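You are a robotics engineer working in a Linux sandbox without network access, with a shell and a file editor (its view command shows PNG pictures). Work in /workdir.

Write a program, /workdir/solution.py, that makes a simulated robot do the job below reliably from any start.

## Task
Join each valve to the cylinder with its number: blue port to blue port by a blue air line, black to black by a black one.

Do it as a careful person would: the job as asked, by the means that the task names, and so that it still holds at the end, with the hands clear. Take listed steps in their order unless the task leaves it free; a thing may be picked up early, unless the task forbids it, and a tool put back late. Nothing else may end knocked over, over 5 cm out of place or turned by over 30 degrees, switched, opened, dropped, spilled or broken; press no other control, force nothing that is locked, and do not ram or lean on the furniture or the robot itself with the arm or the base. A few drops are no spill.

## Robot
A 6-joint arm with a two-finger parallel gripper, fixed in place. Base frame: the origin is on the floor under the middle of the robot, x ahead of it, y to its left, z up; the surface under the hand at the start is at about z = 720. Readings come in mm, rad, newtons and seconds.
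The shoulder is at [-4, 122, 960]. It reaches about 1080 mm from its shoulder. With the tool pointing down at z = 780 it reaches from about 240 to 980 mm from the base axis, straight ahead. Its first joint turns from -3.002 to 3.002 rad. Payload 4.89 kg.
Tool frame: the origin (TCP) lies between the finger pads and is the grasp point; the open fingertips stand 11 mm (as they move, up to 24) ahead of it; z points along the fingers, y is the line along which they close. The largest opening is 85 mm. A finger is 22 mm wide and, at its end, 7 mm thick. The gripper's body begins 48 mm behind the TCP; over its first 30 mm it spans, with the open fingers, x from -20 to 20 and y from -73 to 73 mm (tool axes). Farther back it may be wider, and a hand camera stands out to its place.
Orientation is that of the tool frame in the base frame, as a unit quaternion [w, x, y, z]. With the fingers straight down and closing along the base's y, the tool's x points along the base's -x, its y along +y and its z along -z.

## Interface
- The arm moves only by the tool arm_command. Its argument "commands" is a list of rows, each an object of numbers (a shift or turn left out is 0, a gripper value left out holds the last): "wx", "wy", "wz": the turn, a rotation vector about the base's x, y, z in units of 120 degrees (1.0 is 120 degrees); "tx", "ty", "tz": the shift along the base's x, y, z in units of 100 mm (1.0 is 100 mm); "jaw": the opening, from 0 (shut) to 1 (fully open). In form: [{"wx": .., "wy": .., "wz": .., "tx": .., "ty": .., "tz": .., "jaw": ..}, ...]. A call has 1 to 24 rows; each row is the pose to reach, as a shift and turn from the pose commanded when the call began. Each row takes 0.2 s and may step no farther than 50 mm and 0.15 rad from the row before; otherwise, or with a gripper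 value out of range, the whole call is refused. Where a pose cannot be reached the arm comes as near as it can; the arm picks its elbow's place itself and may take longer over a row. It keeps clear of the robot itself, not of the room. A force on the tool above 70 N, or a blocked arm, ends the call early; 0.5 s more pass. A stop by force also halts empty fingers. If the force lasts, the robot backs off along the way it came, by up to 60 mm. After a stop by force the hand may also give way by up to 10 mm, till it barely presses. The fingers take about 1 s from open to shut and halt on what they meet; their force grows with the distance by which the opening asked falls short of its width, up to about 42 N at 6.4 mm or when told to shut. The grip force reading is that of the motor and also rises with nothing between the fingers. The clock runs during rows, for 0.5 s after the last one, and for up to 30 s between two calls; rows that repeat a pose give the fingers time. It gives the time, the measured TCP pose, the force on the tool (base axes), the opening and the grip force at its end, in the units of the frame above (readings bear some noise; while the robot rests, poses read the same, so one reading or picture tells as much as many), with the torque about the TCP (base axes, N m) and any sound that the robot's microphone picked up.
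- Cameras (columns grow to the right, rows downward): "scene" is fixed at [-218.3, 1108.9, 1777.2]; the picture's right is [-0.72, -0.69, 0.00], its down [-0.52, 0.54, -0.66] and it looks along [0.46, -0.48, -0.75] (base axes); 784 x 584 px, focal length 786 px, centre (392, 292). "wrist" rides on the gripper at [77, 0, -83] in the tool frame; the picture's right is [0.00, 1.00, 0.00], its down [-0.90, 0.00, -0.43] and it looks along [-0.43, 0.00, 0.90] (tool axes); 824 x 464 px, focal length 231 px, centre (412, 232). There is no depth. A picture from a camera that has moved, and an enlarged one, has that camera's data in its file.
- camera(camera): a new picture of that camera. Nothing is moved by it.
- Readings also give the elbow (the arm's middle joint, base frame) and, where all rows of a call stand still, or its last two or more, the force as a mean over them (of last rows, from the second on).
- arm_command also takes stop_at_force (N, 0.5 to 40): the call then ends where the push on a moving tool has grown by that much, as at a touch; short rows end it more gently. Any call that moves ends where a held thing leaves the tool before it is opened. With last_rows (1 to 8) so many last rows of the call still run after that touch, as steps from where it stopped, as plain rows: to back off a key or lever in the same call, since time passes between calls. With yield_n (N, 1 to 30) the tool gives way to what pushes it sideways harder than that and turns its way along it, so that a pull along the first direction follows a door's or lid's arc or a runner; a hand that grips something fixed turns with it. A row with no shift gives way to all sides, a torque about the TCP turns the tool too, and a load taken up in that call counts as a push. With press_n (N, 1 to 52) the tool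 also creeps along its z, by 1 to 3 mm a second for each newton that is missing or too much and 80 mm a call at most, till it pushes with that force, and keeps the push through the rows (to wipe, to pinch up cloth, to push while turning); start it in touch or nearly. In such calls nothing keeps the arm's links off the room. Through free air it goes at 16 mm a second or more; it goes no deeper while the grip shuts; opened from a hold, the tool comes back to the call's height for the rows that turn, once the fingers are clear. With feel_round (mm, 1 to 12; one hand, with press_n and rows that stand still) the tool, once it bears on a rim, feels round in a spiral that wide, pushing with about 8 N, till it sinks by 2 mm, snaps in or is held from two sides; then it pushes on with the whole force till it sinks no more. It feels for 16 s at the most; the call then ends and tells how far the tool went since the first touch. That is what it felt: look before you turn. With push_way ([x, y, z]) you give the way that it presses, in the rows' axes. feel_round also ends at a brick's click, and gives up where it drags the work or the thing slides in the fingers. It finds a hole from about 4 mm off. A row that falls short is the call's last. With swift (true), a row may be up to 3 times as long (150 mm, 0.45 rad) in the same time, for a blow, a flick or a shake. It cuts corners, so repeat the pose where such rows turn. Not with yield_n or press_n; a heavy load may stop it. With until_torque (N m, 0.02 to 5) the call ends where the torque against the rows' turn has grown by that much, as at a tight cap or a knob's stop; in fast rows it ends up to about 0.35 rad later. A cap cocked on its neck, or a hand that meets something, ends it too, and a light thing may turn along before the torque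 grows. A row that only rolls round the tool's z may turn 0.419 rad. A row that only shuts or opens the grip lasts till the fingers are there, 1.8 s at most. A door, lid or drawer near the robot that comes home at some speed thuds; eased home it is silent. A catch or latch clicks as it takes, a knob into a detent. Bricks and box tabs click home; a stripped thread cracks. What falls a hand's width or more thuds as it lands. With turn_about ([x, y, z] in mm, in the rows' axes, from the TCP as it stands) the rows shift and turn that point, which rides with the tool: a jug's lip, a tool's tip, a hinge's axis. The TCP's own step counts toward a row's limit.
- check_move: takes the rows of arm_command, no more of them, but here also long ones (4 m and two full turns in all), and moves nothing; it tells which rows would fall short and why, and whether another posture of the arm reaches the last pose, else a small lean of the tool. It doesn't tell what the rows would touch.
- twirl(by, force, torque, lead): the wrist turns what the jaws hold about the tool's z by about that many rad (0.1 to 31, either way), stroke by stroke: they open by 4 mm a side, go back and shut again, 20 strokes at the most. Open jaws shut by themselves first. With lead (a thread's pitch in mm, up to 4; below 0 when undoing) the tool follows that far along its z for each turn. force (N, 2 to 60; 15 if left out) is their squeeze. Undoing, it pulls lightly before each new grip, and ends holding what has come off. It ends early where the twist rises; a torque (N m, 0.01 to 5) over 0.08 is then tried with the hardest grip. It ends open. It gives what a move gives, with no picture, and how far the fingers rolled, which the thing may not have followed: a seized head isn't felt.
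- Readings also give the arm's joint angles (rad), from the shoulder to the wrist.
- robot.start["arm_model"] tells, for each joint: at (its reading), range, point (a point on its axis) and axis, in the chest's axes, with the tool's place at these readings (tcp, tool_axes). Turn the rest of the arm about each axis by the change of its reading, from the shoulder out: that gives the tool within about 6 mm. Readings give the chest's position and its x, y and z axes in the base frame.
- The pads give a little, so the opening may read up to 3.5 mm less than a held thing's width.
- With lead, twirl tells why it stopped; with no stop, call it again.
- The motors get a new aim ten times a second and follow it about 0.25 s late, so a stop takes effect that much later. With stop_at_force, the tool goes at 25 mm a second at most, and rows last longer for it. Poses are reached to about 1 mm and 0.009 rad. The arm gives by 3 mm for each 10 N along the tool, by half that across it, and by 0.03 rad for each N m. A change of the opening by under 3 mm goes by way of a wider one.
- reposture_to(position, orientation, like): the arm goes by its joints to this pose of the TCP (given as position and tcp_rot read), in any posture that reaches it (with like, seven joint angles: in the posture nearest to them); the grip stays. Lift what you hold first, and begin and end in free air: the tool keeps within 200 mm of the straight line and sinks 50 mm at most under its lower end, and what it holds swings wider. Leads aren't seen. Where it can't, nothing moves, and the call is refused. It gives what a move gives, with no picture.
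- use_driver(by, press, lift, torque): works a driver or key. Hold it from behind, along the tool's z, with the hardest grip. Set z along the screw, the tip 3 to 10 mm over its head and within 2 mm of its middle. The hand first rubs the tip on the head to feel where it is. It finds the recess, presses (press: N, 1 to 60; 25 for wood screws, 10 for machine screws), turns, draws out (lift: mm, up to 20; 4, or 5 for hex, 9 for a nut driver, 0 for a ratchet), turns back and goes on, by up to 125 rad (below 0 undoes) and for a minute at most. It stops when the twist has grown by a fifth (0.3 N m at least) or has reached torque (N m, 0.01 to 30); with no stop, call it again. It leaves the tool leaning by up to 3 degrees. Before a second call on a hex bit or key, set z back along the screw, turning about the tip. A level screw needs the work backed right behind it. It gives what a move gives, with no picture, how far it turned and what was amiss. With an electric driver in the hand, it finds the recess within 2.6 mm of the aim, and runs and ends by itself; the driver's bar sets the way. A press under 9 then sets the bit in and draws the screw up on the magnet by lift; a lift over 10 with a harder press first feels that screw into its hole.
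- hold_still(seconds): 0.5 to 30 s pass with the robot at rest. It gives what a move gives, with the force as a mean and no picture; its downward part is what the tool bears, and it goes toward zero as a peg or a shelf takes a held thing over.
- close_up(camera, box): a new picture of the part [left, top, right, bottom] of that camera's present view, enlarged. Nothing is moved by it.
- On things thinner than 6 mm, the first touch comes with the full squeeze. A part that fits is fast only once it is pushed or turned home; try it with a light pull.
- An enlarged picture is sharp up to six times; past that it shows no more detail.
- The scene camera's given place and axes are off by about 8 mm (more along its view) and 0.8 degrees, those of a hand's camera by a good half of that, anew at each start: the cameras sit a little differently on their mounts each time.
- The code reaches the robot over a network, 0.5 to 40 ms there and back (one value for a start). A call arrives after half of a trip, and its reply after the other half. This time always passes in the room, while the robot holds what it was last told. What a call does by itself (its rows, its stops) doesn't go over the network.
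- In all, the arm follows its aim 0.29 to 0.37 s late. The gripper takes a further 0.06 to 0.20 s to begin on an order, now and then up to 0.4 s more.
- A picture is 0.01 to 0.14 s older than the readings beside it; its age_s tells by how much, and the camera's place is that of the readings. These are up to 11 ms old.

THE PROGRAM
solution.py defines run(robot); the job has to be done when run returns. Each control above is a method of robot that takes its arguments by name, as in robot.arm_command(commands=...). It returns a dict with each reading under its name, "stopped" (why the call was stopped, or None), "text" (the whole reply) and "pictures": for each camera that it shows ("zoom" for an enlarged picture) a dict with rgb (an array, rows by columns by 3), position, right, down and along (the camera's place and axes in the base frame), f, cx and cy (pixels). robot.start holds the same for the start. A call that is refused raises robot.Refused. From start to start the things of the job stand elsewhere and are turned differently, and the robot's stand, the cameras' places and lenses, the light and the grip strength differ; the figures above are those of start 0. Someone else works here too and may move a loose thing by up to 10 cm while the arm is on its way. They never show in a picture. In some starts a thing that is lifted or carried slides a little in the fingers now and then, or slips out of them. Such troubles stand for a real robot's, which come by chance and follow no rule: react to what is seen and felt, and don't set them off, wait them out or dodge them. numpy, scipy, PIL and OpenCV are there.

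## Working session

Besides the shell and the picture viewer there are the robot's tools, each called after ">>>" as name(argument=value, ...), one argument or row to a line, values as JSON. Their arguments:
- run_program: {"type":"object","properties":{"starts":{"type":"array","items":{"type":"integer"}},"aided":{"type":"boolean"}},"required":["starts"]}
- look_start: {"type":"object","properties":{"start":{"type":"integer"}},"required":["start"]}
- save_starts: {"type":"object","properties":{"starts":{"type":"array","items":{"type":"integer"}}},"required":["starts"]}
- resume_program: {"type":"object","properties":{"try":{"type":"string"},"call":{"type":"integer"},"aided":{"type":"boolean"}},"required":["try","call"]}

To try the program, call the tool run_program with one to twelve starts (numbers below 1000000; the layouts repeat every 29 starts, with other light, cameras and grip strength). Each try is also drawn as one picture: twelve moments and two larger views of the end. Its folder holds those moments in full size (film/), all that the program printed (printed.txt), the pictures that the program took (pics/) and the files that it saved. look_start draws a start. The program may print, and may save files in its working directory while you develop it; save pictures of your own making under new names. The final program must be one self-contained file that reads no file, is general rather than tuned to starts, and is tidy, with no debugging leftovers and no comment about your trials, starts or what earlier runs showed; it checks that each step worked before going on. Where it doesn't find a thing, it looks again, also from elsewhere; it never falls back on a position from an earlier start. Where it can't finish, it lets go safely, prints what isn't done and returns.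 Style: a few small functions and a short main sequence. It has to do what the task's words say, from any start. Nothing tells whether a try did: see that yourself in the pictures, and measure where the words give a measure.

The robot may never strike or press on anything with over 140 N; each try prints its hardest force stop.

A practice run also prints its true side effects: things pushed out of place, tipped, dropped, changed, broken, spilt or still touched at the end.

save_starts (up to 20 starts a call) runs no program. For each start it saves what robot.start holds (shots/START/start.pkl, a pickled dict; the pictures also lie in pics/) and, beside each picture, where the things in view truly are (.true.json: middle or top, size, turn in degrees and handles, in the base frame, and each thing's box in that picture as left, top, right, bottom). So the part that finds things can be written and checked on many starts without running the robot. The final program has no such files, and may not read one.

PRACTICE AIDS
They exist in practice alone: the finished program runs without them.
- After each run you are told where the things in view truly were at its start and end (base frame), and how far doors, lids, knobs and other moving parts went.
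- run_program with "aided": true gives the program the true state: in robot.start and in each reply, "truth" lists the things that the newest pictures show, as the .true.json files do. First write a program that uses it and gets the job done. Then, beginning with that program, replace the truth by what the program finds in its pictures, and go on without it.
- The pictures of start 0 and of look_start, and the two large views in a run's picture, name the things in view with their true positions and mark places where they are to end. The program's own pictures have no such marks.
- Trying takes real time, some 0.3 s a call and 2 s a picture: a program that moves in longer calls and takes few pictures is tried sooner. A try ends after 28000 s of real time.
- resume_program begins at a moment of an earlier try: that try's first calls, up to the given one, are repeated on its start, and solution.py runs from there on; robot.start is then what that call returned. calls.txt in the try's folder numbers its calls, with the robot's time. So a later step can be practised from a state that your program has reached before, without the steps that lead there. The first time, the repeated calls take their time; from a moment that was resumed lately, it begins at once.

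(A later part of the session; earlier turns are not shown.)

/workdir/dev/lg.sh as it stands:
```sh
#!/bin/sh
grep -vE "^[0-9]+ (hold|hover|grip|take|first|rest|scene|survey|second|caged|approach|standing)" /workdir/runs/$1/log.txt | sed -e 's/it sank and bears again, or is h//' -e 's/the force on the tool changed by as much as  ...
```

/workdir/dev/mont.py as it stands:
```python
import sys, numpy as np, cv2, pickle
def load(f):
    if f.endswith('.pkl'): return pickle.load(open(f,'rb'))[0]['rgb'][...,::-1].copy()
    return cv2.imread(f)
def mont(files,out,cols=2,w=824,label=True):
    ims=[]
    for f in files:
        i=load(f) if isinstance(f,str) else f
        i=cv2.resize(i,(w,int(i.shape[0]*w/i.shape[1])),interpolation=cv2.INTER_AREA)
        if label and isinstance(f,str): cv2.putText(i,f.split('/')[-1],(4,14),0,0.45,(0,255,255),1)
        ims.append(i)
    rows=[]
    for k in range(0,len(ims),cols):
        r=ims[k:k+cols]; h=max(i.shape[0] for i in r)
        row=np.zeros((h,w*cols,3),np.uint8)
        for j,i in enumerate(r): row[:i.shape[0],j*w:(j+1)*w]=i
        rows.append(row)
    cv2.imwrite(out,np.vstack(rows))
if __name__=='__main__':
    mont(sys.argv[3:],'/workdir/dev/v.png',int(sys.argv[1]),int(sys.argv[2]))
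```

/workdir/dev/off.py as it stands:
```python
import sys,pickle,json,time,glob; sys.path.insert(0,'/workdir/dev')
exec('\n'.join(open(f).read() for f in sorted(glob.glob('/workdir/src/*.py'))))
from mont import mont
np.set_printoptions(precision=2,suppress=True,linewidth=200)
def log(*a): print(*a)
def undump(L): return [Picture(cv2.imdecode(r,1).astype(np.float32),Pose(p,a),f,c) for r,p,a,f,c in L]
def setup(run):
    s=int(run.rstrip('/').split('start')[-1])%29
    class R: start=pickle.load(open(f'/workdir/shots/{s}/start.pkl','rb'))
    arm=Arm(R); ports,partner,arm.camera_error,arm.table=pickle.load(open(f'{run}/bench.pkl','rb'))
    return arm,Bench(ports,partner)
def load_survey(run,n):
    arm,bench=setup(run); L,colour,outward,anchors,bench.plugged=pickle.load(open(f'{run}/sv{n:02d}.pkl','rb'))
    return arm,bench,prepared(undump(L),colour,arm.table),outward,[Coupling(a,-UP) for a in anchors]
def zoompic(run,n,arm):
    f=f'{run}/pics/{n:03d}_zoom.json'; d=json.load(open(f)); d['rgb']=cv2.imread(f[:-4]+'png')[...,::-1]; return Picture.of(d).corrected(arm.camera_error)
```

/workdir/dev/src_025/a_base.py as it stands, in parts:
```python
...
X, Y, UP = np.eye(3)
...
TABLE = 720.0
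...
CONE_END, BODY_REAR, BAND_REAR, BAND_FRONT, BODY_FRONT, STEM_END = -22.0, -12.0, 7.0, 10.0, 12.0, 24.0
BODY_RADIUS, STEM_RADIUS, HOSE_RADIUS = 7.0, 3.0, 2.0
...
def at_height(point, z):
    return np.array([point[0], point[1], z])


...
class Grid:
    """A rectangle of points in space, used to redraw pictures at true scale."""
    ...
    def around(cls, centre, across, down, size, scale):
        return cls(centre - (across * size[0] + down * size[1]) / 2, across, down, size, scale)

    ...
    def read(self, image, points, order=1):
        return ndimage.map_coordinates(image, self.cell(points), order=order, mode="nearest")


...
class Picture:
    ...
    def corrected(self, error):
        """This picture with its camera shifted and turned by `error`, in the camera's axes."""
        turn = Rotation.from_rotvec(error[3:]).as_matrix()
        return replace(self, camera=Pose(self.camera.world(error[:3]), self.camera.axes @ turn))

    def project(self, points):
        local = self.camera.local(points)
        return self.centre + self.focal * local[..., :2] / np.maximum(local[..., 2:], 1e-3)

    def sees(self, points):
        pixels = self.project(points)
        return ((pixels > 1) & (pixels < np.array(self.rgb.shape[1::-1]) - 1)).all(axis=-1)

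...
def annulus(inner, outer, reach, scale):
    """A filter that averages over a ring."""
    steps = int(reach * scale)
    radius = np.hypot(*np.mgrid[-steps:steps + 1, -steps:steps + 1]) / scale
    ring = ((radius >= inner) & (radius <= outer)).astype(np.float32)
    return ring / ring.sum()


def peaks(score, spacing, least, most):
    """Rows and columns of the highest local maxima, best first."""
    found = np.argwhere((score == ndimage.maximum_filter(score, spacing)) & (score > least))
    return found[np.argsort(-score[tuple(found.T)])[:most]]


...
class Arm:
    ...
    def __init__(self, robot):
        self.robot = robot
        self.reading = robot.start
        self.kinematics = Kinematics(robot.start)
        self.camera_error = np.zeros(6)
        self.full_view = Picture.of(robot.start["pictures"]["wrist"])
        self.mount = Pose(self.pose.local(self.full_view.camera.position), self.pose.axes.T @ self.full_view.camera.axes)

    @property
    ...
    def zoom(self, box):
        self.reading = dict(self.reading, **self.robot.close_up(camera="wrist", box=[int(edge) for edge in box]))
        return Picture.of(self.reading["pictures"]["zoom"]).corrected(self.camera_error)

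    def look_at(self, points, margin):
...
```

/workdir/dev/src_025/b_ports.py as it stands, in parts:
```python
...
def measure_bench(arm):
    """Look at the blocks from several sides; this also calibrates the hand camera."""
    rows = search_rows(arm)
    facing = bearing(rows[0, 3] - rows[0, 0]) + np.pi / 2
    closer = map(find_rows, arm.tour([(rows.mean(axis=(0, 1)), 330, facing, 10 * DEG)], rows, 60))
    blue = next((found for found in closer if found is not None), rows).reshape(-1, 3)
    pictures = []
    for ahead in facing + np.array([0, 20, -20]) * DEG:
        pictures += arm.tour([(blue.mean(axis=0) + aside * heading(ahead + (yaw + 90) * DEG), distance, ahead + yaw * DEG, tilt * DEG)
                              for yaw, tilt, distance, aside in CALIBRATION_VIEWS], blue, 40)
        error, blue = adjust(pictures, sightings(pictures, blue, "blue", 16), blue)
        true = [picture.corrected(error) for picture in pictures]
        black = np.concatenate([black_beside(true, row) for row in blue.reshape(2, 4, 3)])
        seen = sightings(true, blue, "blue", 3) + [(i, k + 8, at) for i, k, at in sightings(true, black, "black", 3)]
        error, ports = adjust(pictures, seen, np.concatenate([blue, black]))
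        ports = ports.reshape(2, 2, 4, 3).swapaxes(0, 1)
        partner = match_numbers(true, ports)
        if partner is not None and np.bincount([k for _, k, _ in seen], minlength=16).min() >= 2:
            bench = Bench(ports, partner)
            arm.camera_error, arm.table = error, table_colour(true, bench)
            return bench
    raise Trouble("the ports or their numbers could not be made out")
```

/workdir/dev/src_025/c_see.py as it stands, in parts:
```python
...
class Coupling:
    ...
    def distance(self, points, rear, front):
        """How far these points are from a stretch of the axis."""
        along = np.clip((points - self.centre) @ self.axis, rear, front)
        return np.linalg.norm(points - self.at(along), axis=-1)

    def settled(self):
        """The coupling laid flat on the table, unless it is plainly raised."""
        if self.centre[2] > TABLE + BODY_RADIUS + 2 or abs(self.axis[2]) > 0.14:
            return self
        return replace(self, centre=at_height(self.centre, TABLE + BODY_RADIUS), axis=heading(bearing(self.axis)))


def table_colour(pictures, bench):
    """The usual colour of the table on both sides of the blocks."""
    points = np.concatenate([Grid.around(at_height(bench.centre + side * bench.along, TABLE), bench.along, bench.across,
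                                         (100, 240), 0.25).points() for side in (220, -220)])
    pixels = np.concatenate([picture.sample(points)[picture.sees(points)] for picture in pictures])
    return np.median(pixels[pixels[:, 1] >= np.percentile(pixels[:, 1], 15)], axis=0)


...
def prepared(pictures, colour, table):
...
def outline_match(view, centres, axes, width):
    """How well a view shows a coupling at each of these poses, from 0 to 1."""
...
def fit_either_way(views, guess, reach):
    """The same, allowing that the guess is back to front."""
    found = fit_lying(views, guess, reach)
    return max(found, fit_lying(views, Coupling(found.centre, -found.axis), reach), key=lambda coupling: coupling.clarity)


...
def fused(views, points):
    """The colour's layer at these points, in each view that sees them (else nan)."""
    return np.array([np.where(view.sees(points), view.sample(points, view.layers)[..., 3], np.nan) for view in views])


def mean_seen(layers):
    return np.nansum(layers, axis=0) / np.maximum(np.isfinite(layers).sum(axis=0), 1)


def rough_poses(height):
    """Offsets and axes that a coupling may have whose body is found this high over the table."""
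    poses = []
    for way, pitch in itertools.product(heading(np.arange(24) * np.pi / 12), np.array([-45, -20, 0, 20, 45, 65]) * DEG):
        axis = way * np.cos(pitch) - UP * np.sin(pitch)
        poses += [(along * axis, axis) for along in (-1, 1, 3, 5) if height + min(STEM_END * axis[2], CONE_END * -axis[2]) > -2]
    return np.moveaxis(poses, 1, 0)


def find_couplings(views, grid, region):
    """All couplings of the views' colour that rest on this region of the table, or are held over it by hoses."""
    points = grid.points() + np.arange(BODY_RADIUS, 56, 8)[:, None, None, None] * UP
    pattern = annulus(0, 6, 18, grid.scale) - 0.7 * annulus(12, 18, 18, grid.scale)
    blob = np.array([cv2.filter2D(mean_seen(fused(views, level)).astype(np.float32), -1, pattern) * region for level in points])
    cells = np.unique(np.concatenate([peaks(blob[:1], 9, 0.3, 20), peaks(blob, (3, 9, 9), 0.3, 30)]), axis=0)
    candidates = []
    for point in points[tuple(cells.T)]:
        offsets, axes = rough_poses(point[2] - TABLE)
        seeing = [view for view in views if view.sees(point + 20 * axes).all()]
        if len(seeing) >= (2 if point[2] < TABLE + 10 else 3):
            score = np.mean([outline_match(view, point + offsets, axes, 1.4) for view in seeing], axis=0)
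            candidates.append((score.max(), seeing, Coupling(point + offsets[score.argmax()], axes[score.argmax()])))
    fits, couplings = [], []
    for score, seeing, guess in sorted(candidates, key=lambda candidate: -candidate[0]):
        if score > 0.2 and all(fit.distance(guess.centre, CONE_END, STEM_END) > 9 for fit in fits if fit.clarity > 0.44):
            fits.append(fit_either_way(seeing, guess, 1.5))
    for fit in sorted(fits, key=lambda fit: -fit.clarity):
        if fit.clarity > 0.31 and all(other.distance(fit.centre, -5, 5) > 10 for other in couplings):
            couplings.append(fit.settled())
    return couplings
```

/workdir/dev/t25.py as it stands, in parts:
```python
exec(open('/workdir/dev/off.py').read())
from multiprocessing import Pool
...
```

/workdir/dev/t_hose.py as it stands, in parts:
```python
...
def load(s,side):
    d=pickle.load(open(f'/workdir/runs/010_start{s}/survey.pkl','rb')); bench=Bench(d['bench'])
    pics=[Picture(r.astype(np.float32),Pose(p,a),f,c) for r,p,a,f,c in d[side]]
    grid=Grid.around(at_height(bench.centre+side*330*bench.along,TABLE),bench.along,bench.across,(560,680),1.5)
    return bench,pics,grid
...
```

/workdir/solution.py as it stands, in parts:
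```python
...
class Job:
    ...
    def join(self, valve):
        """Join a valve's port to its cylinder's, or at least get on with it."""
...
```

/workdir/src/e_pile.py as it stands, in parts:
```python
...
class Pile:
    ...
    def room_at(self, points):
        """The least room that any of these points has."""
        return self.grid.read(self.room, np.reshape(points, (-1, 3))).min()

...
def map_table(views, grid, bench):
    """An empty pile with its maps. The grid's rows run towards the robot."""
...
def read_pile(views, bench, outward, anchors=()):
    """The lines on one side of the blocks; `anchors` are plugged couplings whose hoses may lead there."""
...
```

```bash
cd /workdir; python3 - <<'E'
p='src/c_see.py'; s=open(p).read()
old=s[s.index('def find_couplings'):]
new='''def couplings_at(views, points, known=()):
    """The known couplings, and those whose bodies lie at about these points."""
    candidates = []
    for point in points:
        offsets, axes = rough_poses(point[2] - TABLE)
        seeing = [view for view in views if view.sees(point + 20 * axes).all()]
        if len(seeing) >= (2 if point[2] < TABLE + 10 else 3):
            score = np.mean([outline_match(view, point + offsets, axes, 1.4) for view in seeing], axis=0)
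            candidates.append((score.max(), seeing, Coupling(point + offsets[score.argmax()], axes[score.argmax()])))
    fits, couplings = list(known), []
    for score, seeing, guess in sorted(candidates, key=lambda candidate: -candidate[0]):
        if score > 0.2 and all(fit.distance(guess.centre, CONE_END, STEM_END) > 9 for fit in fits if fit.clarity > 0.44):
            fits.append(fit_either_way(seeing, guess, 1.5))
    for fit in sorted(fits, key=lambda fit: -fit.clarity):
        if fit.clarity > 0.31 and all(other.distance(fit.centre, -5, 5) > 10 for other in couplings):
            couplings.append(fit.settled())
    return couplings


def find_couplings(views, grid, region):
    """All couplings of the views' colour that rest on this region of the table, or are held over it by hoses."""
    points = grid.points() + np.arange(BODY_RADIUS, 56, 8)[:, None, None, None] * UP
    pattern = annulus(0, 6, 18, grid.scale) - 0.7 * annulus(12, 18, 18, grid.scale)
    shares = np.array([mean_seen(fused(views, level)) for level in points], np.float32)
    blob = np.array([cv2.filter2D(share, -1, pattern) * region for share in shares])
    cells = np.unique(np.concatenate([peaks(blob[:1], 9, 0.3, 20), peaks(blob, (3, 9, 9), 0.3, 30)]), axis=0)
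    couplings = couplings_at(views, points[tuple(cells.T)])
    if not couplings:
        return []
    # Two that lie side by side make one blob, so look again beside each, leaving it out.
    gap = np.min([coupling.distance(points[0], BODY_REAR + 4, BODY_FRONT - 4) for coupling in couplings], axis=0)
    blob = cv2.filter2D(shares[0] * (gap > BODY_RADIUS + 1), -1, pattern) * region
    return couplings_at(views, [points[0, row, column] for row, column in peaks(blob, 9, 0.4, 20) if gap[row, column] < 22], couplings)
'''
s=s.replace(old,new); open(p,'w').write(s)

p='src/a_base.py'; s=open(p).read()
s=s.replace('''    def project(self, points):
''','''    def sharpened(self, amount):
        return replace(self, rgb=np.clip(self.rgb + amount * (self.rgb - cv2.GaussianBlur(self.rgb, (0, 0), 1.5)), 0, 255))

    def crispness(self):
        """How much stronger its edges are at a fine scale than at a coarse one."""
        grey = self.rgb.mean(axis=2)
        fine, coarse = (np.percentile(np.abs(cv2.Laplacian(cv2.GaussianBlur(grey, (0, 0), scale), -1)), 99) for scale in (0.7, 2.5))
        return fine / coarse

    def project(self, points):
''')
s=s.replace('''        self.camera_error = np.zeros(6)
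''','''        self.camera_error = np.zeros(6)
        self.sharpening = 0.0       # makes up for a soft lens
        self.table = None           # the table's colour, as the hand camera shows it
''')
s=s.replace('''["zoom"]).corrected(self.camera_error)
''','''["zoom"]).corrected(self.camera_error).sharpened(self.sharpening)
''')
open(p,'w').write(s)

p='src/b_ports.py'; s=open(p).read()
s=s.replace('''            arm.camera_error, arm.table = error, table_colour(true, bench)
''','''            arm.camera_error, arm.table = error, table_colour(true, bench)
            arm.sharpening = float(np.clip((6.1 - np.median([picture.crispness() for picture in pictures])) / 1.5, 0, 1.2))
''')
open(p,'w').write(s)
E
cat > dev/t26.py <<'E'
exec(open('/workdir/dev/off.py').read())
from multiprocessing import Pool
_ca=couplings_at; rec=[]
def couplings_at(v,p,known=()):
    t=time.process_time(); r=_ca(v,p,known); rec.append((len(p),r,time.process_time()-t)); return r
def job(f):
    run,n=f[:-9],int(f[-6:-4]); rec.clear()
    arm,bench,views,outward,anchors=load_survey(run,n)
    grid = Grid.around(at_height(bench.centre + 290 * outward, TABLE), bench.along, bench.across, (640, 700), 1.0)
    pile = map_table(views, grid, bench)
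    open_table = (ndimage.minimum_filter(pile.fixed, 15) == 0) & ((grid.points() - bench.centre) @ outward > 60)
    find_couplings(views,grid,open_table)
    if len(rec)<2: return f+' none'
    a,b=rec[0][1],rec[1][1]
    new=[c for c in b if min(np.linalg.norm(c.centre-o.centre) for o in a)>1]
    if new or len(a)!=len(b): return f"{f} cand {rec[1][0]} {rec[1][2]:.1f}s {len(a)}->{len(b)} "+str(np.array([c.clarity for c in a]))+' new '+str([(round(c.clarity,2),round(min(np.linalg.norm(c.centre-o.centre) for o in a))) for c in new])
with Pool(2) as P:
    for r in P.imap(job,sorted(glob.glob(f'runs/{sys.argv[1]}*/sv*.pkl'))):
        if r: print(r.replace('np.float64',''),flush=True)
E
time OMP_NUM_THREADS=1 python3 dev/t26.py 028
```

```text
runs/028_start130/sv00.pkl cand 9 0.9s 10->11 [0.58 0.57 0.56 0.56 0.56 0.55 0.54 0.54 0.33 0.32] new [(np.float32(0.33), 24)]
runs/028_start130/sv01.pkl cand 4 0.6s 8->9 [0.59 0.59 0.58 0.57 0.56 0.55 0.55 0.31] new [(np.float32(0.34), 24)]
runs/028_start133/sv07.pkl cand 5 0.8s 5->6 [0.47 0.47 0.46 0.43 0.41] new [(np.float32(0.31), 20)]
runs/028_start133/sv09.pkl cand 1 0.3s 1->2 [0.42] new [(np.float32(0.41), 19)]
real	8m9.036s
user	15m58.632s
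sys	0m7.515s
```

```bash
cd /workdir; cat > dev/t27.py <<'E'
exec(open('/workdir/dev/off.py').read())
_ca=couplings_at; _f=fit_either_way
def fit_either_way(v,g,r):
    c=_f(v,g,r); print('   fit',g.centre,g.axis,'->',c.centre,c.axis,c.clarity); return c
def couplings_at(v,p,known=()):
    print('points',np.array(p)); r=_ca(v,p,known); print([(c.centre,round(float(c.clarity),2)) for c in r]); return r
run='runs/028_start133'
for n in (11,):
    arm,bench=setup(run); L,colour,outward,anchors,bench.plugged=pickle.load(open(f'{run}/sv{n:02d}.pkl','rb'))
    for k in (0,0.4):
        p=read_pile(prepared([q.sharpened(k) for q in undump(L)],colour,arm.table),bench,outward)
E
python3 dev/t27.py
```

```text
points [[881.82 484.87 727.  ]
 [908.67 435.36 727.  ]
 [898.06 424.76 727.  ]
 [714.27 594.53 727.  ]
 [883.91 412.04 727.  ]
 [696.59 574.03 727.  ]
 [810.39 458.73 727.  ]
 [905.1  356.87 727.  ]
 [479.43 379.65 727.  ]
 [663.92 190.79 727.  ]
 [477.31 360.56 727.  ]
 [458.22 379.66 727.  ]
 [648.36 182.31 727.  ]
 [666.74 158.26 727.  ]
 [679.46 131.39 727.  ]
 [696.4   60.67 727.  ]
 [699.93  48.65 727.  ]
 [278.55 204.36 727.  ]
 [282.08 171.13 727.  ]
 [262.98 152.04 727.  ]
 [905.13 430.41 735.  ]
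 [714.27 594.53 735.  ]
 [879.67 406.38 735.  ]
 [690.22 570.5  735.  ]
 [901.57 353.34 735.  ]
 [804.02 442.47 743.  ]
 [458.22 378.25 743.  ]
 [654.73 183.02 751.  ]
 [702.96 590.29 759.  ]
 [742.52 508.25 759.  ]
 [262.98 161.94 759.  ]
 [884.62 407.09 767.  ]
 [813.22 458.73 767.  ]
 [463.75  11.96 767.  ]
 [444.65  -7.12 767.  ]
 [893.1  414.15 775.  ]
 [870.47 392.95 775.  ]
 [804.02 433.98 775.  ]
 [721.31 504.02 775.  ]
 [470.11  15.5  775.  ]
 [267.23 170.43 775.  ]]
   fit [663.14 193.69 727.  ] [-0.26  0.97  0.  ] -> [659.24 192.82 729.53] [-0.27  0.96 -0.03] 0.3974248
   fit [457.26 379.92 727.  ] [ 0.97 -0.26  0.  ] -> [457.49 379.89 725.79] [ 0.96 -0.28  0.01] 0.2604592
   fit [656.56 181.96 746.47] [ 0.37 -0.21 -0.91] -> [656.41 182.92 747.89] [ 0.37 -0.24 -0.9 ] 0.28280726
   fit [664.24 162.59 727.  ] [-0.5   0.87  0.  ] -> [665.09 162.49 722.69] [ 0.45 -0.89 -0.03] 0.26568273
   fit [650.96 180.81 727.  ] [ 0.87 -0.5   0.  ] -> [647.34 185.73 727.35] [-0.81  0.58 -0.09] 0.27871934
   fit [457.28 378.25 743.34] [ 0.94  0.   -0.34] -> [457.96 377.42 744.3 ] [ 0.94 -0.01 -0.33] 0.2520475
   fit [478.93 379.15 726.29] [0.5  0.5  0.71] -> [478.39 380.13 727.26] [0.45 0.6  0.66] 0.21931748
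   fit [474.81 364.89 727.  ] [-0.5   0.87  0.  ] -> [476.13 366.22 727.37] [-0.64  0.77  0.03] 0.2553189
   fit [679.96 130.52 727.  ] [-0.5   0.87  0.  ] -> [679.94 131.92 727.43] [-0.51  0.86 -0.04] 0.22104554
   fit [806.52 438.31 775.  ] [0.5  0.87 0.  ] -> [806.05 439.02 774.39] [ 0.42  0.87 -0.26] 0.22561045
   fit [905.97 356.37 727.  ] [-0.87  0.5   0.  ] -> [910.03 354.26 731.73] [ 0.86 -0.49  0.15] 0.17273718
   fit [742.52 503.55 757.29] [-0.   -0.94 -0.34] -> [742.41 503.33 758.37] [-0.03 -0.98 -0.2 ] 0.19233672
   fit [808.56 441.25 744.71] [ 0.91 -0.24  0.34] -> [809.62 441.99 744.22] [ 0.91 -0.27  0.33] 0.17053837
   fit [809.89 455.41 768.71] [-0.66 -0.66  0.34] -> [812.39 457.25 769.25] [ 0.7   0.59 -0.4 ] 0.20494616
   fit [721.66 503.41 775.71] [-0.35  0.61 -0.71] -> [721.48 504.86 775.91] [-0.33  0.6  -0.73] 0.16159196
   fit [879.37 410.82 725.29] [-0.91 -0.24 -0.34] -> [880.04 410.99 727.09] [-0.87 -0.33 -0.37] 0.14774467
   fit [696.59 571.21 725.97] [-0.   -0.94 -0.34] -> [697.51 571.08 726.56] [ 0.08 -0.94 -0.34] 0.1370661
   fit [805.69 458.73 725.29] [-0.94  0.   -0.34] -> [806.51 457.77 725.44] [-0.95  0.05 -0.31] 0.13509461
[(array([659.24, 192.82, 729.53]), 0.4)]
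points [[648.36 182.31 727.  ]]
   fit [650.96 180.81 727.  ] [ 0.87 -0.5   0.  ] -> [647.34 185.73 727.35] [-0.81  0.58 -0.09] 0.27871934
[(array([659.24, 192.82, 729.53]), 0.4)]
points [[908.67 435.36 727.  ]
 [898.06 424.76 727.  ]
 [714.27 594.53 727.  ]
 [883.2  411.33 727.  ]
 [874.72 404.26 727.  ]
 [696.59 574.03 727.  ]
 [809.68 458.02 727.  ]
 [905.1  356.87 727.  ]
 [479.43 379.65 727.  ]
 [663.92 192.2  727.  ]
 [477.31 360.56 727.  ]
 [458.22 379.66 727.  ]
 [649.07 181.6  727.  ]
 [666.74 158.26 727.  ]
 [680.16 129.27 727.  ]
 [695.69  61.38 727.  ]
 [699.93  48.65 727.  ]
 [278.55 204.36 727.  ]
 [282.78 170.42 727.  ]
 [262.98 152.04 727.  ]
 [905.84 431.12 735.  ]
 [714.27 594.53 735.  ]
 [879.67 406.38 735.  ]
 [690.22 570.5  735.  ]
 [901.57 353.34 735.  ]
 [804.02 442.47 743.  ]
 [458.22 378.25 743.  ]
 [654.73 183.02 751.  ]
 [261.57 157.7  751.  ]
 [702.96 590.29 759.  ]
 [743.23 507.55 759.  ]
 [884.62 407.09 767.  ]
 [813.22 458.73 767.  ]
 [463.75  11.96 767.  ]
 [444.65  -7.12 767.  ]
 [893.1  414.15 775.  ]
 [870.47 392.95 775.  ]
 [804.72 433.28 775.  ]
 [721.31 504.02 775.  ]
 [470.11  15.5  775.  ]
 [267.23 170.43 775.  ]]
   fit [647.08 183.6  725.97] [-0.66  0.66 -0.34] -> [643.95 182.89 728.06] [-0.64  0.76 -0.11] 0.4260217
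   fit [457.26 379.92 727.  ] [ 0.97 -0.26  0.  ] -> [456.86 379.61 727.84] [ 0.96 -0.29 -0.03] 0.27951932
   fit [654.73 186.55 747.46] [ 0.    0.71 -0.71] -> [656.14 186.77 747.42] [ 0.1   0.74 -0.66] 0.29428187
   fit [664.24 162.59 727.  ] [-0.5   0.87  0.  ] -> [664.59 164.22 726.26] [-0.46  0.87  0.17] 0.29137546
   fit [663.66 193.17 727.  ] [-0.26  0.97  0.  ] -> [658.74 192.37 728.44] [-0.24  0.96 -0.12] 0.44934997
   fit [457.28 378.25 743.34] [ 0.94  0.   -0.34] -> [458.   377.39 744.22] [ 0.95  0.   -0.32] 0.26922145
   fit [478.93 379.15 726.29] [0.5  0.5  0.71] -> [478.39 380.16 727.13] [0.45 0.6  0.66] 0.23418058
   fit [680.66 128.4  727.  ] [-0.5   0.87  0.  ] -> [681.03 127.25 724.6 ] [-0.38  0.91 -0.15] 0.2538927
   fit [474.81 364.89 727.  ] [-0.5   0.87  0.  ] -> [475.41 366.54 728.46] [-0.6   0.8   0.06] 0.27027425
   fit [803.76 433.54 775.  ] [-0.97  0.26  0.  ] -> [803.71 431.77 774.29] [-0.96  0.26 -0.03] 0.23783319
   fit [743.23 502.55 759.  ] [-0. -1.  0.] -> [742.13 501.86 757.53] [-0.02 -1.    0.02] 0.2190607
   fit [905.97 356.37 727.  ] [-0.87  0.5   0.  ] -> [909.51 354.57 732.13] [ 0.87 -0.47  0.14] 0.18283188
   fit [808.56 441.25 744.71] [ 0.91 -0.24  0.34] -> [809.69 442.04 744.14] [ 0.91 -0.27  0.32] 0.19159815
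   fit [809.89 455.41 768.71] [-0.66 -0.66  0.34] -> [812.4  457.96 770.25] [ 0.68  0.66 -0.33] 0.22562177
   fit [873.75 404.52 727.  ] [-0.97  0.26  0.  ] -> [872.81 402.6  726.97] [-0.95  0.29  0.1 ] 0.17088515
   fit [721.66 503.41 775.71] [-0.35  0.61 -0.71] -> [721.93 504.94 775.48] [-0.31  0.6  -0.74] 0.18078955
   fit [880.48 410.6  725.97] [-0.91 -0.24 -0.34] -> [880.34 410.7  728.02] [-0.86 -0.36 -0.35] 0.16425937
   fit [806.86 458.02 725.97] [-0.94  0.   -0.34] -> [806.81 457.74 726.45] [-0.95  0.07 -0.3 ] 0.15316361
   fit [696.59 571.21 725.97] [-0.   -0.94 -0.34] -> [697.51 570.97 726.8 ] [ 0.08 -0.93 -0.35] 0.15139598
   fit [694.19  63.98 727.  ] [-0.5   0.87  0.  ] -> [698.25  65.2  725.05] [ 0.23 -0.97  0.07] 0.2414648
[(array([658.74, 192.37, 727.  ]), 0.45), (array([643.95, 182.89, 727.  ]), 0.43)]
points [[663.2  164.63 727.  ]]
[(array([658.74, 192.37, 727.  ]), 0.45), (array([643.95, 182.89, 727.  ]), 0.43)]
```

```bash
cd /workdir; cp src/c_see.py dev/c_see_2pass.py; python3 - <<'E'
p='src/c_see.py'; s=open(p).read()
old=open('dev/src_025/c_see.py').read()
s=s[:s.index('def couplings_at')]+old[old.index('def find_couplings'):]
s=s.replace('''        poses += [(along * axis, axis) for along in (-1, 1, 3, 5) if height + min(STEM_END * axis[2], CONE_END * -axis[2]) > -2]
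''','''        if height + min(STEM_END * axis[2], CONE_END * -axis[2]) > -2:
            offsets = itertools.product((-1, 1, 3, 5), (0,) if pitch else (-3.5, 0, 3.5))
            poses += [(along * axis + aside * np.cross(UP, way), axis) for along, aside in offsets]
''')
open(p,'w').write(s)
E
cat > dev/t28.py <<'E'
exec(open('/workdir/dev/off.py').read())
from multiprocessing import Pool
import re
def job(f):
    run,n=f[:-9],int(f[-6:-4])
    arm,bench,views,outward,anchors=load_survey(run,n)
    grid = Grid.around(at_height(bench.centre + 290 * outward, TABLE), bench.along, bench.across, (640, 700), 1.0)
    pile = map_table(views, grid, bench)
    open_table = (ndimage.minimum_filter(pile.fixed, 15) == 0) & ((grid.points() - bench.centre) @ outward > 60)
    cs=[c for c in find_couplings(views,grid,open_table) if c.clarity > 0.38 or pile.room_at(c.centre) > 22]
    l=next(l for l in open(run+'/log.txt') if f' survey {n} ' in l)
    old=sorted([float(x) for m in re.findall(r'\((\S+),(\S+) ',l) for x in m if x not in('-','0.00')],reverse=True)
    new=[float(c.clarity) for c in cs]
    if len(old)!=len(new) or np.abs(np.array(old)-new).max(initial=0)>0.03: return f'{f[9:]} {np.array(old)} -> {np.array(new)}'
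with Pool(2) as P:
    for r in P.imap(job,sorted(glob.glob(f'runs/{sys.argv[1]}*/sv*.pkl'))):
        if r: print(r,flush=True)
E
time OMP_NUM_THREADS=1 python3 dev/t28.py 028
```

```text
start130/sv02.pkl [0.58 0.56 0.56 0.55 0.54 0.53 0.53] -> [0.61 0.58 0.56 0.55 0.54 0.53 0.52]
start133/sv03.pkl [0.43 0.42 0.41 0.4  0.39] -> [0.43 0.42 0.42 0.41 0.4  0.4  0.39]
start133/sv04.pkl [0.4  0.4  0.39 0.38 0.38] -> [0.4  0.4  0.4  0.39 0.38 0.35]
start133/sv05.pkl [0.45 0.44 0.44 0.42 0.4  0.36 0.36] -> [0.45 0.45 0.44 0.42 0.4  0.37]
start133/sv06.pkl [0.45 0.45 0.43 0.42 0.38 0.37] -> [0.46 0.46 0.44 0.42 0.4  0.37 0.37]
start133/sv07.pkl [0.47 0.47 0.46 0.43 0.41] -> [0.48 0.47 0.46 0.44 0.41 0.32]
start133/sv09.pkl [0.42] -> [0.42 0.42]
start133/sv10.pkl [0.39 0.35] -> [0.4 0.4]
start133/sv11.pkl [0.4] -> [0.41 0.38]
real	8m46.374s
user	16m48.017s
sys	0m29.864s
```

```bash
cd /workdir; f(){ echo "== $1"; cut -c1-175 runs/028_start$1/log.txt | sed -e 's/the force on the tool changed by as much as was asked; the commanded p//' -e 's/it sank and bears again, or is h//' | awk -v a=$2 -v b=$3 '$1>=a && $1<=b' | grep -v "hover\|scene"; }; f 132 545 1040;  f 132 2100 2210; f 34 835 1000
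```

```text
== 132
548 approach 9.74 16.60 1.20 wind -127
548 plug (1, 1, 3) 90 [-49.5  49.5]
556 hold 0.47 [0.6 0.4 0.7] 39.87 -0.57 [-5.3  0.4 20.9] [-0.5  1.5 -0.8]
564 hold 0.25 [-0.1 -0.2  0.1] 38.93 -0.72 [-5.3  0.2 20.9] [0.3 0.2 0.4]
571 pressed [ 0.5 -0.6  3.3] None   [-0.3 -0.3  9. ]
577 approach 9.99 16.60 1.20 wind -187
577 plug (1, 1, 3) 30 [ 3.6 13.5]
580 hold 0.51 [ 0.4 -0.2  0.8] 40.97 -0.35 [-4.8  0.1 21.6] [-0.5  0.3  0. ]
585 hold 0.43 [-0.2  0.1 -0.2] 39.46 -0.27 [-5.   0.2 21.4] [ 0.2  0.  -0.8]
594 pressed [-0.1 -1.4  2.2] None   [ 0.  -0.6 10.4]
600 approach 11.61 19.80 2.20 wind -187
600 plug (1, 1, 3) 30 [67.6 18.1]
604 hold 0.48 [-0.2 -0.   0.2] 40.83 -0.09 [-5.2  0.2 21.6] [0.4 0.8 0.4]
612 hold 0.46 [ 0.3  0.5 -0. ] 42.87 -0.24 [-4.9  0.7 21.6] [-1.2  0.1 -0.3]
622 pressed [-0.6 -1.4  2.3] None   [0.6 0.5 8.3]
629 TROUBLE the coupling does not go into its port
652 hold 0.46 [0.5 0.2 0.8] 39.95 0.15 [-5.3  0.2 21. ] [-0.3  0.4  0.5]
690 web 3 5 3587 {'113': 14}
690 uncover (1, 1, 3) 25 [6.9 1.3 4.9]
705 pinch 3.10 [ 1.6 -0.  -0.7]
711 stopped stopped in row 14: o [ 0.6 -0.7 -2.3] [546.  691.8 906.1]
711 lifted 3.10 [ -0.5  -0.  112.3]
736 web 4 5 3856 {'103': 12, '113': 27}
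736 standing (1, 1, 3) 28 0.30 6.50
736 uncover (1, 1, 3) 41 [-0.9  3.1 16.3]
752 pinch 3.40 [-0.3 -0.  -0.6]
758 stopped stopped in row 15: o [ 0.2 -1.8 -0.8] [486.9 729.1 902.1]
758 lifted 3.40 [-44.1  38.7 108.3]
762 stopped stopped in row 6: os [ 0.3 -2.9 -1.8] [488.1 729.4 946.7]
787 web 5 5 3782 {}
787 standing (0, 1, 3) 86 0.46 2.50
803 survey 4 9s black (0.50,0.48 0.83/0.63 b0.0) (0.50,- 0.51/0.00 b0.0)
803 second [  73.4 -264.2] 0.00 1.51
803 take 48 0 24.00 True 1.51
826 grip 13.80 [0.1 0.1 0.2]
842 approach 5.80 0.00 0.00 wind -187
842 plug (1, 1, 3) 30 [0. 0.]
851 hold 0.30 [-0.2 -1.   0. ] 46.46 -0.89 [-5.2 -1.  21.4] [ 0.4  0.6 -0.6]
859 hold 0.34 [1.  0.8 1.4] 59.14 -1.78 [-4.   0.8 22.7] [-0.4 -0.6  0.1]
867 TROUBLE the coupling does not go into its port
891 hold 0.32 [-0.1 -1.7  0.2] 48.53 1.48 [-5.1 -1.7 21.5] [-0.9 -0.1  0.1]
894 stopped stopped in row 6: os [0.4 0.5 0.7] [684.5 361.4 750.9]
928 web 6 5 3743 {}
928 standing (0, 1, 3) 80 0.46 2.50
945 survey 5 6s black (0.53,0.53 0.80/0.60 b0.0) (0.50,- 0.55/0.00 b0.0)
945 second [  40.5 -248.1] 0.00 1.51
945 take 48 0 24.00 True 1.51
965 grip 13.70 [0.  0.2 0.5]
981 approach 6.03 0.00 0.00 wind -177
981 plug (1, 1, 3) 40 [9.9 9.9]
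991 hold 0.48 [0.1 0.6 0.7] 47.77 -0.41 [-4.5  0.6 21.6] [-0.2  0.6 -0.4]
997 hold 0.46 [-0.1 -0.4  0.1] 47.43 0.13 [-4.7  0.2 21.8] [ 0.1  0.3 -0.1]
1002 pressed [ 0.3 -0.5 -0. ] snap   [-0.6 -0.3  7.1]
1010 stopped stopped in row 8: os [-1.5  0.3 -2.2] [538.5 637.5 892.3]
1016 stopped stopped in row 3: os [-0.7 -2.2 -3.8] [542.7 706.  890.5]
1018 stopped stopped in row 5: os [-1.8 -1.  -2.5] [564.8 704.1 875.4]
1019 stopped stopped in row 2: os [-2.  -0.6 -2.8] [563.5 704.3 878.3]
== 132
2108 survey 12 6s blue (0.47,- 0.68/0.00 b0.0)
2108 second [ 73.2 238.4] 0.00 0.38
2108 take 40 0 24.00 True 0.38
2128 grip 13.80 [-0.   0.1  0.1]
2142 approach 15.29 0.00 0.00 wind 207
2142 plug (1, 0, 0) -10 [-49.5  49.5]
2153 hold 0.55 [-0.6  0.1  0.1] 39.37 -0.65 [-9.2  0.1 20.3] [ 0.1 -1.1 -0.9]
2164 hold 0.61 [0.  0.4 0.2] 40.37 -0.94 [-9.2  0.6 20.4] [ 0.1 -0.2  0.1]
2169 pressed [ 0.2 -0.6 -0.3] snap   [-1.2 -0.2  7.7]
2172 stopped stopped in row 3: os [1.5 0.6 0.7] [638.3 513.6 795.9]
2176 stopped stopped in row 8: os [-1.8 -1.8 -1.5] [638.  513.4 860.9]
2178 stopped stopped in row 5: os [-1.  -1.2 -0.3] [648.8 520.6 846.8]
2180 stopped stopped in row 3: os [-2.4 -1.5 -1.8] [647.8 520.3 864.1]
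2208 web 16 5 24724 {}
== 34
842 approach 13.45 20.40 0.60 wind 161
842 plug (1, 0, 2) -30 [-67.6  18.1]
852 hold 0.48 [-2.1  0.1 -2.1] 51.28 0.32 [-8.   0.1 19.5] [ 0.8  1.1 -0.4]
852 TROUBLE the coupling does not go into its port
875 hold 0.41 [-2.1  0.2 -1.3] 50.92 -0.11 [-8.   0.2 20.2] [ 0.3  0.2 -0.4]
878 stopped stopped in row 8: os [-0.7  0.5  0.1] [163.3 614.6 751.7]
906 web 6 5 7320 {}
906 standing (1, 0, 2) 0 0.33 8.00
921 survey 6 9s blue (0.63,0.61 0.86/0.34 b0.5) (0.58,0.54 0.90/0.70 b0.0) (0.56,0.56 0.89/0.69 b0.0) (0.47,- 0.72/0.00 b0.5)
921 second [134.7 309.4] 0.54 0.00
921 take 32 0 24.00 True 0.00
943 grip 13.10 [-0.1  0.1  0.4]
956 approach 11.96 24.80 0.60 wind 161
956 plug (1, 0, 2) -30 [-43.5  11.6]
966 hold 0.51 [-0.5 -0.4  0.7] 32.80 0.54 [-5.4 -0.4 22.4] [-0.2 -0.2 -0.8]
973 hold 0.44 [-0.  -0.4  0.6] 33.63 0.32 [-5.4 -0.7 23. ] [-0.1  0.2 -0.3]
978 pressed [ 0.7 -0.5 -0.5] snap   [ 0.1 -0.8  6.3]
986 stopped stopped in row 7: os [ 0.3  0.8 -1.1] [442.1 543.3 900.4]
990 stopped stopped in row 10: o [-0.8  0.5 -3.1] [503.9 558.7 883.6]
992 stopped stopped in row 2: os [ 0.6 -0.5 -0.2] [503.6 558.9 887.5]
```

```bash
cd /workdir; cat > build_final.sh <<'E'
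#!/bin/sh
cd /workdir; python3 - <<'P'
import glob,re
parts=[open(f).read().strip('\n') for f in sorted(glob.glob('src/*.py'))]
text='\n\n\n'.join(parts)+'\n'
text=''.join(l for l in text.splitlines(True) if not re.match(r'\s*log\(',l))
open('solution.py','w').write(text)
P
python3 -m py_compile solution.py && wc -l solution.py
E
chmod +x build_final.sh; ./build_final.sh; awk 'length>120' solution.py | wc -l; awk 'length>130' solution.py | wc -l; awk 'length>120 {print FILENAME": "FNR": "length}' src/*.py | awk -F: '{print $1}' | uniq -c; python3 -m pyflakes solution.py; python3 -m black --version
```

```text
1684 solution.py
43
12
      4 src/a_base.py
      4 src/b_ports.py
      4 src/c_see.py
      4 src/d_hose.py
      4 src/e_pile.py
      3 src/e_web.py
     15 src/f_plan.py
      4 src/g_act.py
      7 src/h_main.py
python3.13: No module named pyflakes
python3.13: No module named black
```

```bash
cd /workdir; awk 'length>120 && !/^ *log\(/ {print FILENAME":"FNR": "$0}' src/*.py
```

```text
src/a_base.py:151:         return replace(self, rgb=np.clip(self.rgb + amount * (self.rgb - cv2.GaussianBlur(self.rgb, (0, 0), 1.5)), 0, 255))
src/a_base.py:156:         fine, coarse = (np.percentile(np.abs(cv2.Laplacian(cv2.GaussianBlur(grey, (0, 0), scale), -1)), 99) for scale in (0.7, 2.5))
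src/a_base.py:248:             if np.linalg.norm(np.diff([pose.position for pose in [self.drawn_in(start), *poses]], axis=0), axis=1).max() < 47:
src/a_base.py:264:         self.mount = Pose(self.pose.local(self.full_view.camera.position), self.pose.axes.T @ self.full_view.camera.axes)
src/b_ports.py:30:         return np.select([beyond < -55, beyond < 90], [TABLE + 15, self.ports[0, ..., 2].max()], self.ports[..., 2].max())
src/b_ports.py:158:     mark = cv2.getRectSubPix(mark, (height, height), ((columns.min() + columns.max()) / 2, (rows.min() + rows.max()) / 2))
src/b_ports.py:185:         pictures += arm.tour([(blue.mean(axis=0) + aside * heading(ahead + (yaw + 90) * DEG), distance, ahead + yaw * DEG, tilt * DEG)
src/b_ports.py:197:             arm.sharpening = float(np.clip((6.1 - np.median([picture.crispness() for picture in pictures])) / 1.5, 0, 1.2))
src/c_see.py:47:         views.append(View(picture.rgb, picture.camera, picture.focal, picture.centre, np.dstack([log, share]), np.dstack([np.minimum(1.5 * share, 1), relief / 0.3])))
src/c_see.py:125:     return max(found, fit_lying(views, Coupling(found.centre, -found.axis), reach), key=lambda coupling: coupling.clarity)
src/c_see.py:159:     blob = np.array([cv2.filter2D(mean_seen(fused(views, level)).astype(np.float32), -1, pattern) * region for level in points])
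src/c_see.py:170:         if score > 0.2 and all(fit.distance(guess.centre, CONE_END, STEM_END) > 9 for fit in fits if fit.clarity > 0.44):
src/d_hose.py:6: KINKS = np.concatenate([size * heading(np.arange(12) * np.pi / 6)[:, :2] for size in (0.7, 1.3)])   # may be just behind a coupling
src/d_hose.py:138:         return sum(options[pair].score - 0.2 for pair in pairs) - 0.6 * sum(map(shared.get, itertools.combinations(pairs, 2)))
src/d_hose.py:142:     lines = [replace(options[pair], lead=worth(best) - worth(next(pairs for pairs in ranked if pair not in pairs))) for pair in best]
src/d_hose.py:143:     single = [loose_line(couplings[i], searches[i]) for i in range(len(couplings)) if not any(i in pair for pair in best)]
src/e_pile.py:33:     """For each colour, the direction from the blocks to its lines; the blue ones are where most thin blue things are."""
src/e_pile.py:35:     areas = [Grid.around(at_height(bench.centre + side * bench.along, TABLE), bench.along, bench.across, (340, 300), 1.0)
src/e_pile.py:61:         fixed[np.linalg.norm((points - bench.ports[key])[..., :2], axis=2) < 10] = bench.ports[key][2] + SEAT - CONE_END - TABLE
src/e_pile.py:66:     return arm.tour([(at_height(bench.centre + across * bench.across + out * outward + shift, TABLE), 390, bearing(-outward), tilt * DEG)
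src/e_web.py:16:     rays = np.dstack([(np.dstack([columns, rows]) - picture.centre) / picture.focal, np.ones_like(rows)]) @ picture.camera.axes.T
src/e_web.py:17:     points = picture.camera.position + rays * (bench.centre[2] - picture.camera.position[2]) / np.minimum(rays[..., 2:], -0.1)
src/f_plan.py:20:         block = np.stack(np.meshgrid(span(low, high, step), span(-width, width, step), span(back, front, step)), axis=-1)
src/f_plan.py:83:             room = min(other.distance(level, -8, 8).min() - BODY_RADIUS, other.distance(level, CONE_END, STEM_END - 2).min() - 4)
src/f_plan.py:112:             grip = Grip(Coupling(at_height(point, TABLE + 5.6), heading(bearing(ahead - point) + turn)), 90 * DEG, gap=20)
src/f_plan.py:114:             options += [(cost - min(pile.room_at([point + shift, *ends + shift]), 110) + np.linalg.norm(shift) / 20, grip.pose, shift)
src/f_plan.py:136:         fits = lambda slant: all(clutter(arm, pile, Grip(place, slant, skew), coupling) < 0.5 for skew in (0, 0.2, -0.2))
src/f_plan.py:174:     return (lean for lean, pose in poses.items() if hand_fits(arm, bench, pose, key) and arm.kinematics.reaches(pose.shifted(130 * UP)))
src/f_plan.py:178:     """A function that tells how far points lie above the hand's underside, with the held coupling upright at the origin."""
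src/f_plan.py:194:     """The lean at which the held hose runs straight back to the point `trailing`; other leans wind it round the fingers."""
src/f_plan.py:210:     offsets = np.array([np.zeros(3), *[length * heading(way * DEG) for length in (14, 28, 45, 70) for way in range(0, 360, 30)]])
src/f_plan.py:213:     risks = [0.5 * near(from_stretch(hoses, offset, offset), 12) + 0.5 * near(from_stretch(hoses[hoses[:, 2] < 20], offset, 0 * offset), 8)
src/f_plan.py:214:              + np.linalg.norm(offset) / 50 + sum(4 * np.exp(-np.sum((offset - other) ** 2) / 900) for _, other in failed)
src/f_plan.py:222:         pressed = np.clip(depth((hoses - SEAT * UP - np.array(offsets)[:, None]) @ Rotation.from_rotvec(lean * UP).as_matrix()) / 30, 0, 2) @ weights
src/f_plan.py:223:         options += [(cost + 0.4 * pressed[0] + total, lean, offset) for total, offset in zip(0.6 * pressed + risks, offsets)]
src/f_plan.py:239:         in_the_way = ((along < PAD_HALF_WIDTH + 2) & (aside > 6) & (aside < 20) & (near[:, 2] > point[2] - 10)) @ np.exp(-up / 20)
src/g_act.py:56:         shifts, turns = [3 * start.axis, 0.3 * square, 0.5 * closing], [0.12 * np.cross(start.axis, closing), 0.02 * closing]
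src/g_act.py:161:         if abs(slant_of(held) - slant_of(before)) < 10 * DEG and carry(arm, at(LEVEL * UP)) and push_home(arm, held, port, 3 + attempt):
src/h_main.py:33:             buried = any(bench.enclosed(key) and len(column(bench.web, bench.ports[key], 10, 0, 24)) > 12 for key in ports)
src/h_main.py:34:             return (self.tries[valve] // TRIES, len(ports), not buried, -valve[1], not bench.enclosed(bench.mate(valve)),
src/h_main.py:89:         views = prepared(photograph_pile(self.arm, self.bench, self.outward[colour], shift), COLOURS[colour], self.arm.table)
src/h_main.py:162:         single = [line for line in single if all(line.ends[0].clarity > other.ends[0].clarity - 0.08 for other in single)]
src/h_main.py:164:         if len(single) == self.count(colour, 1) == 1 and len(whole) == self.count(colour, 2) and all(line.lead > 0.06 for line in whole):
```

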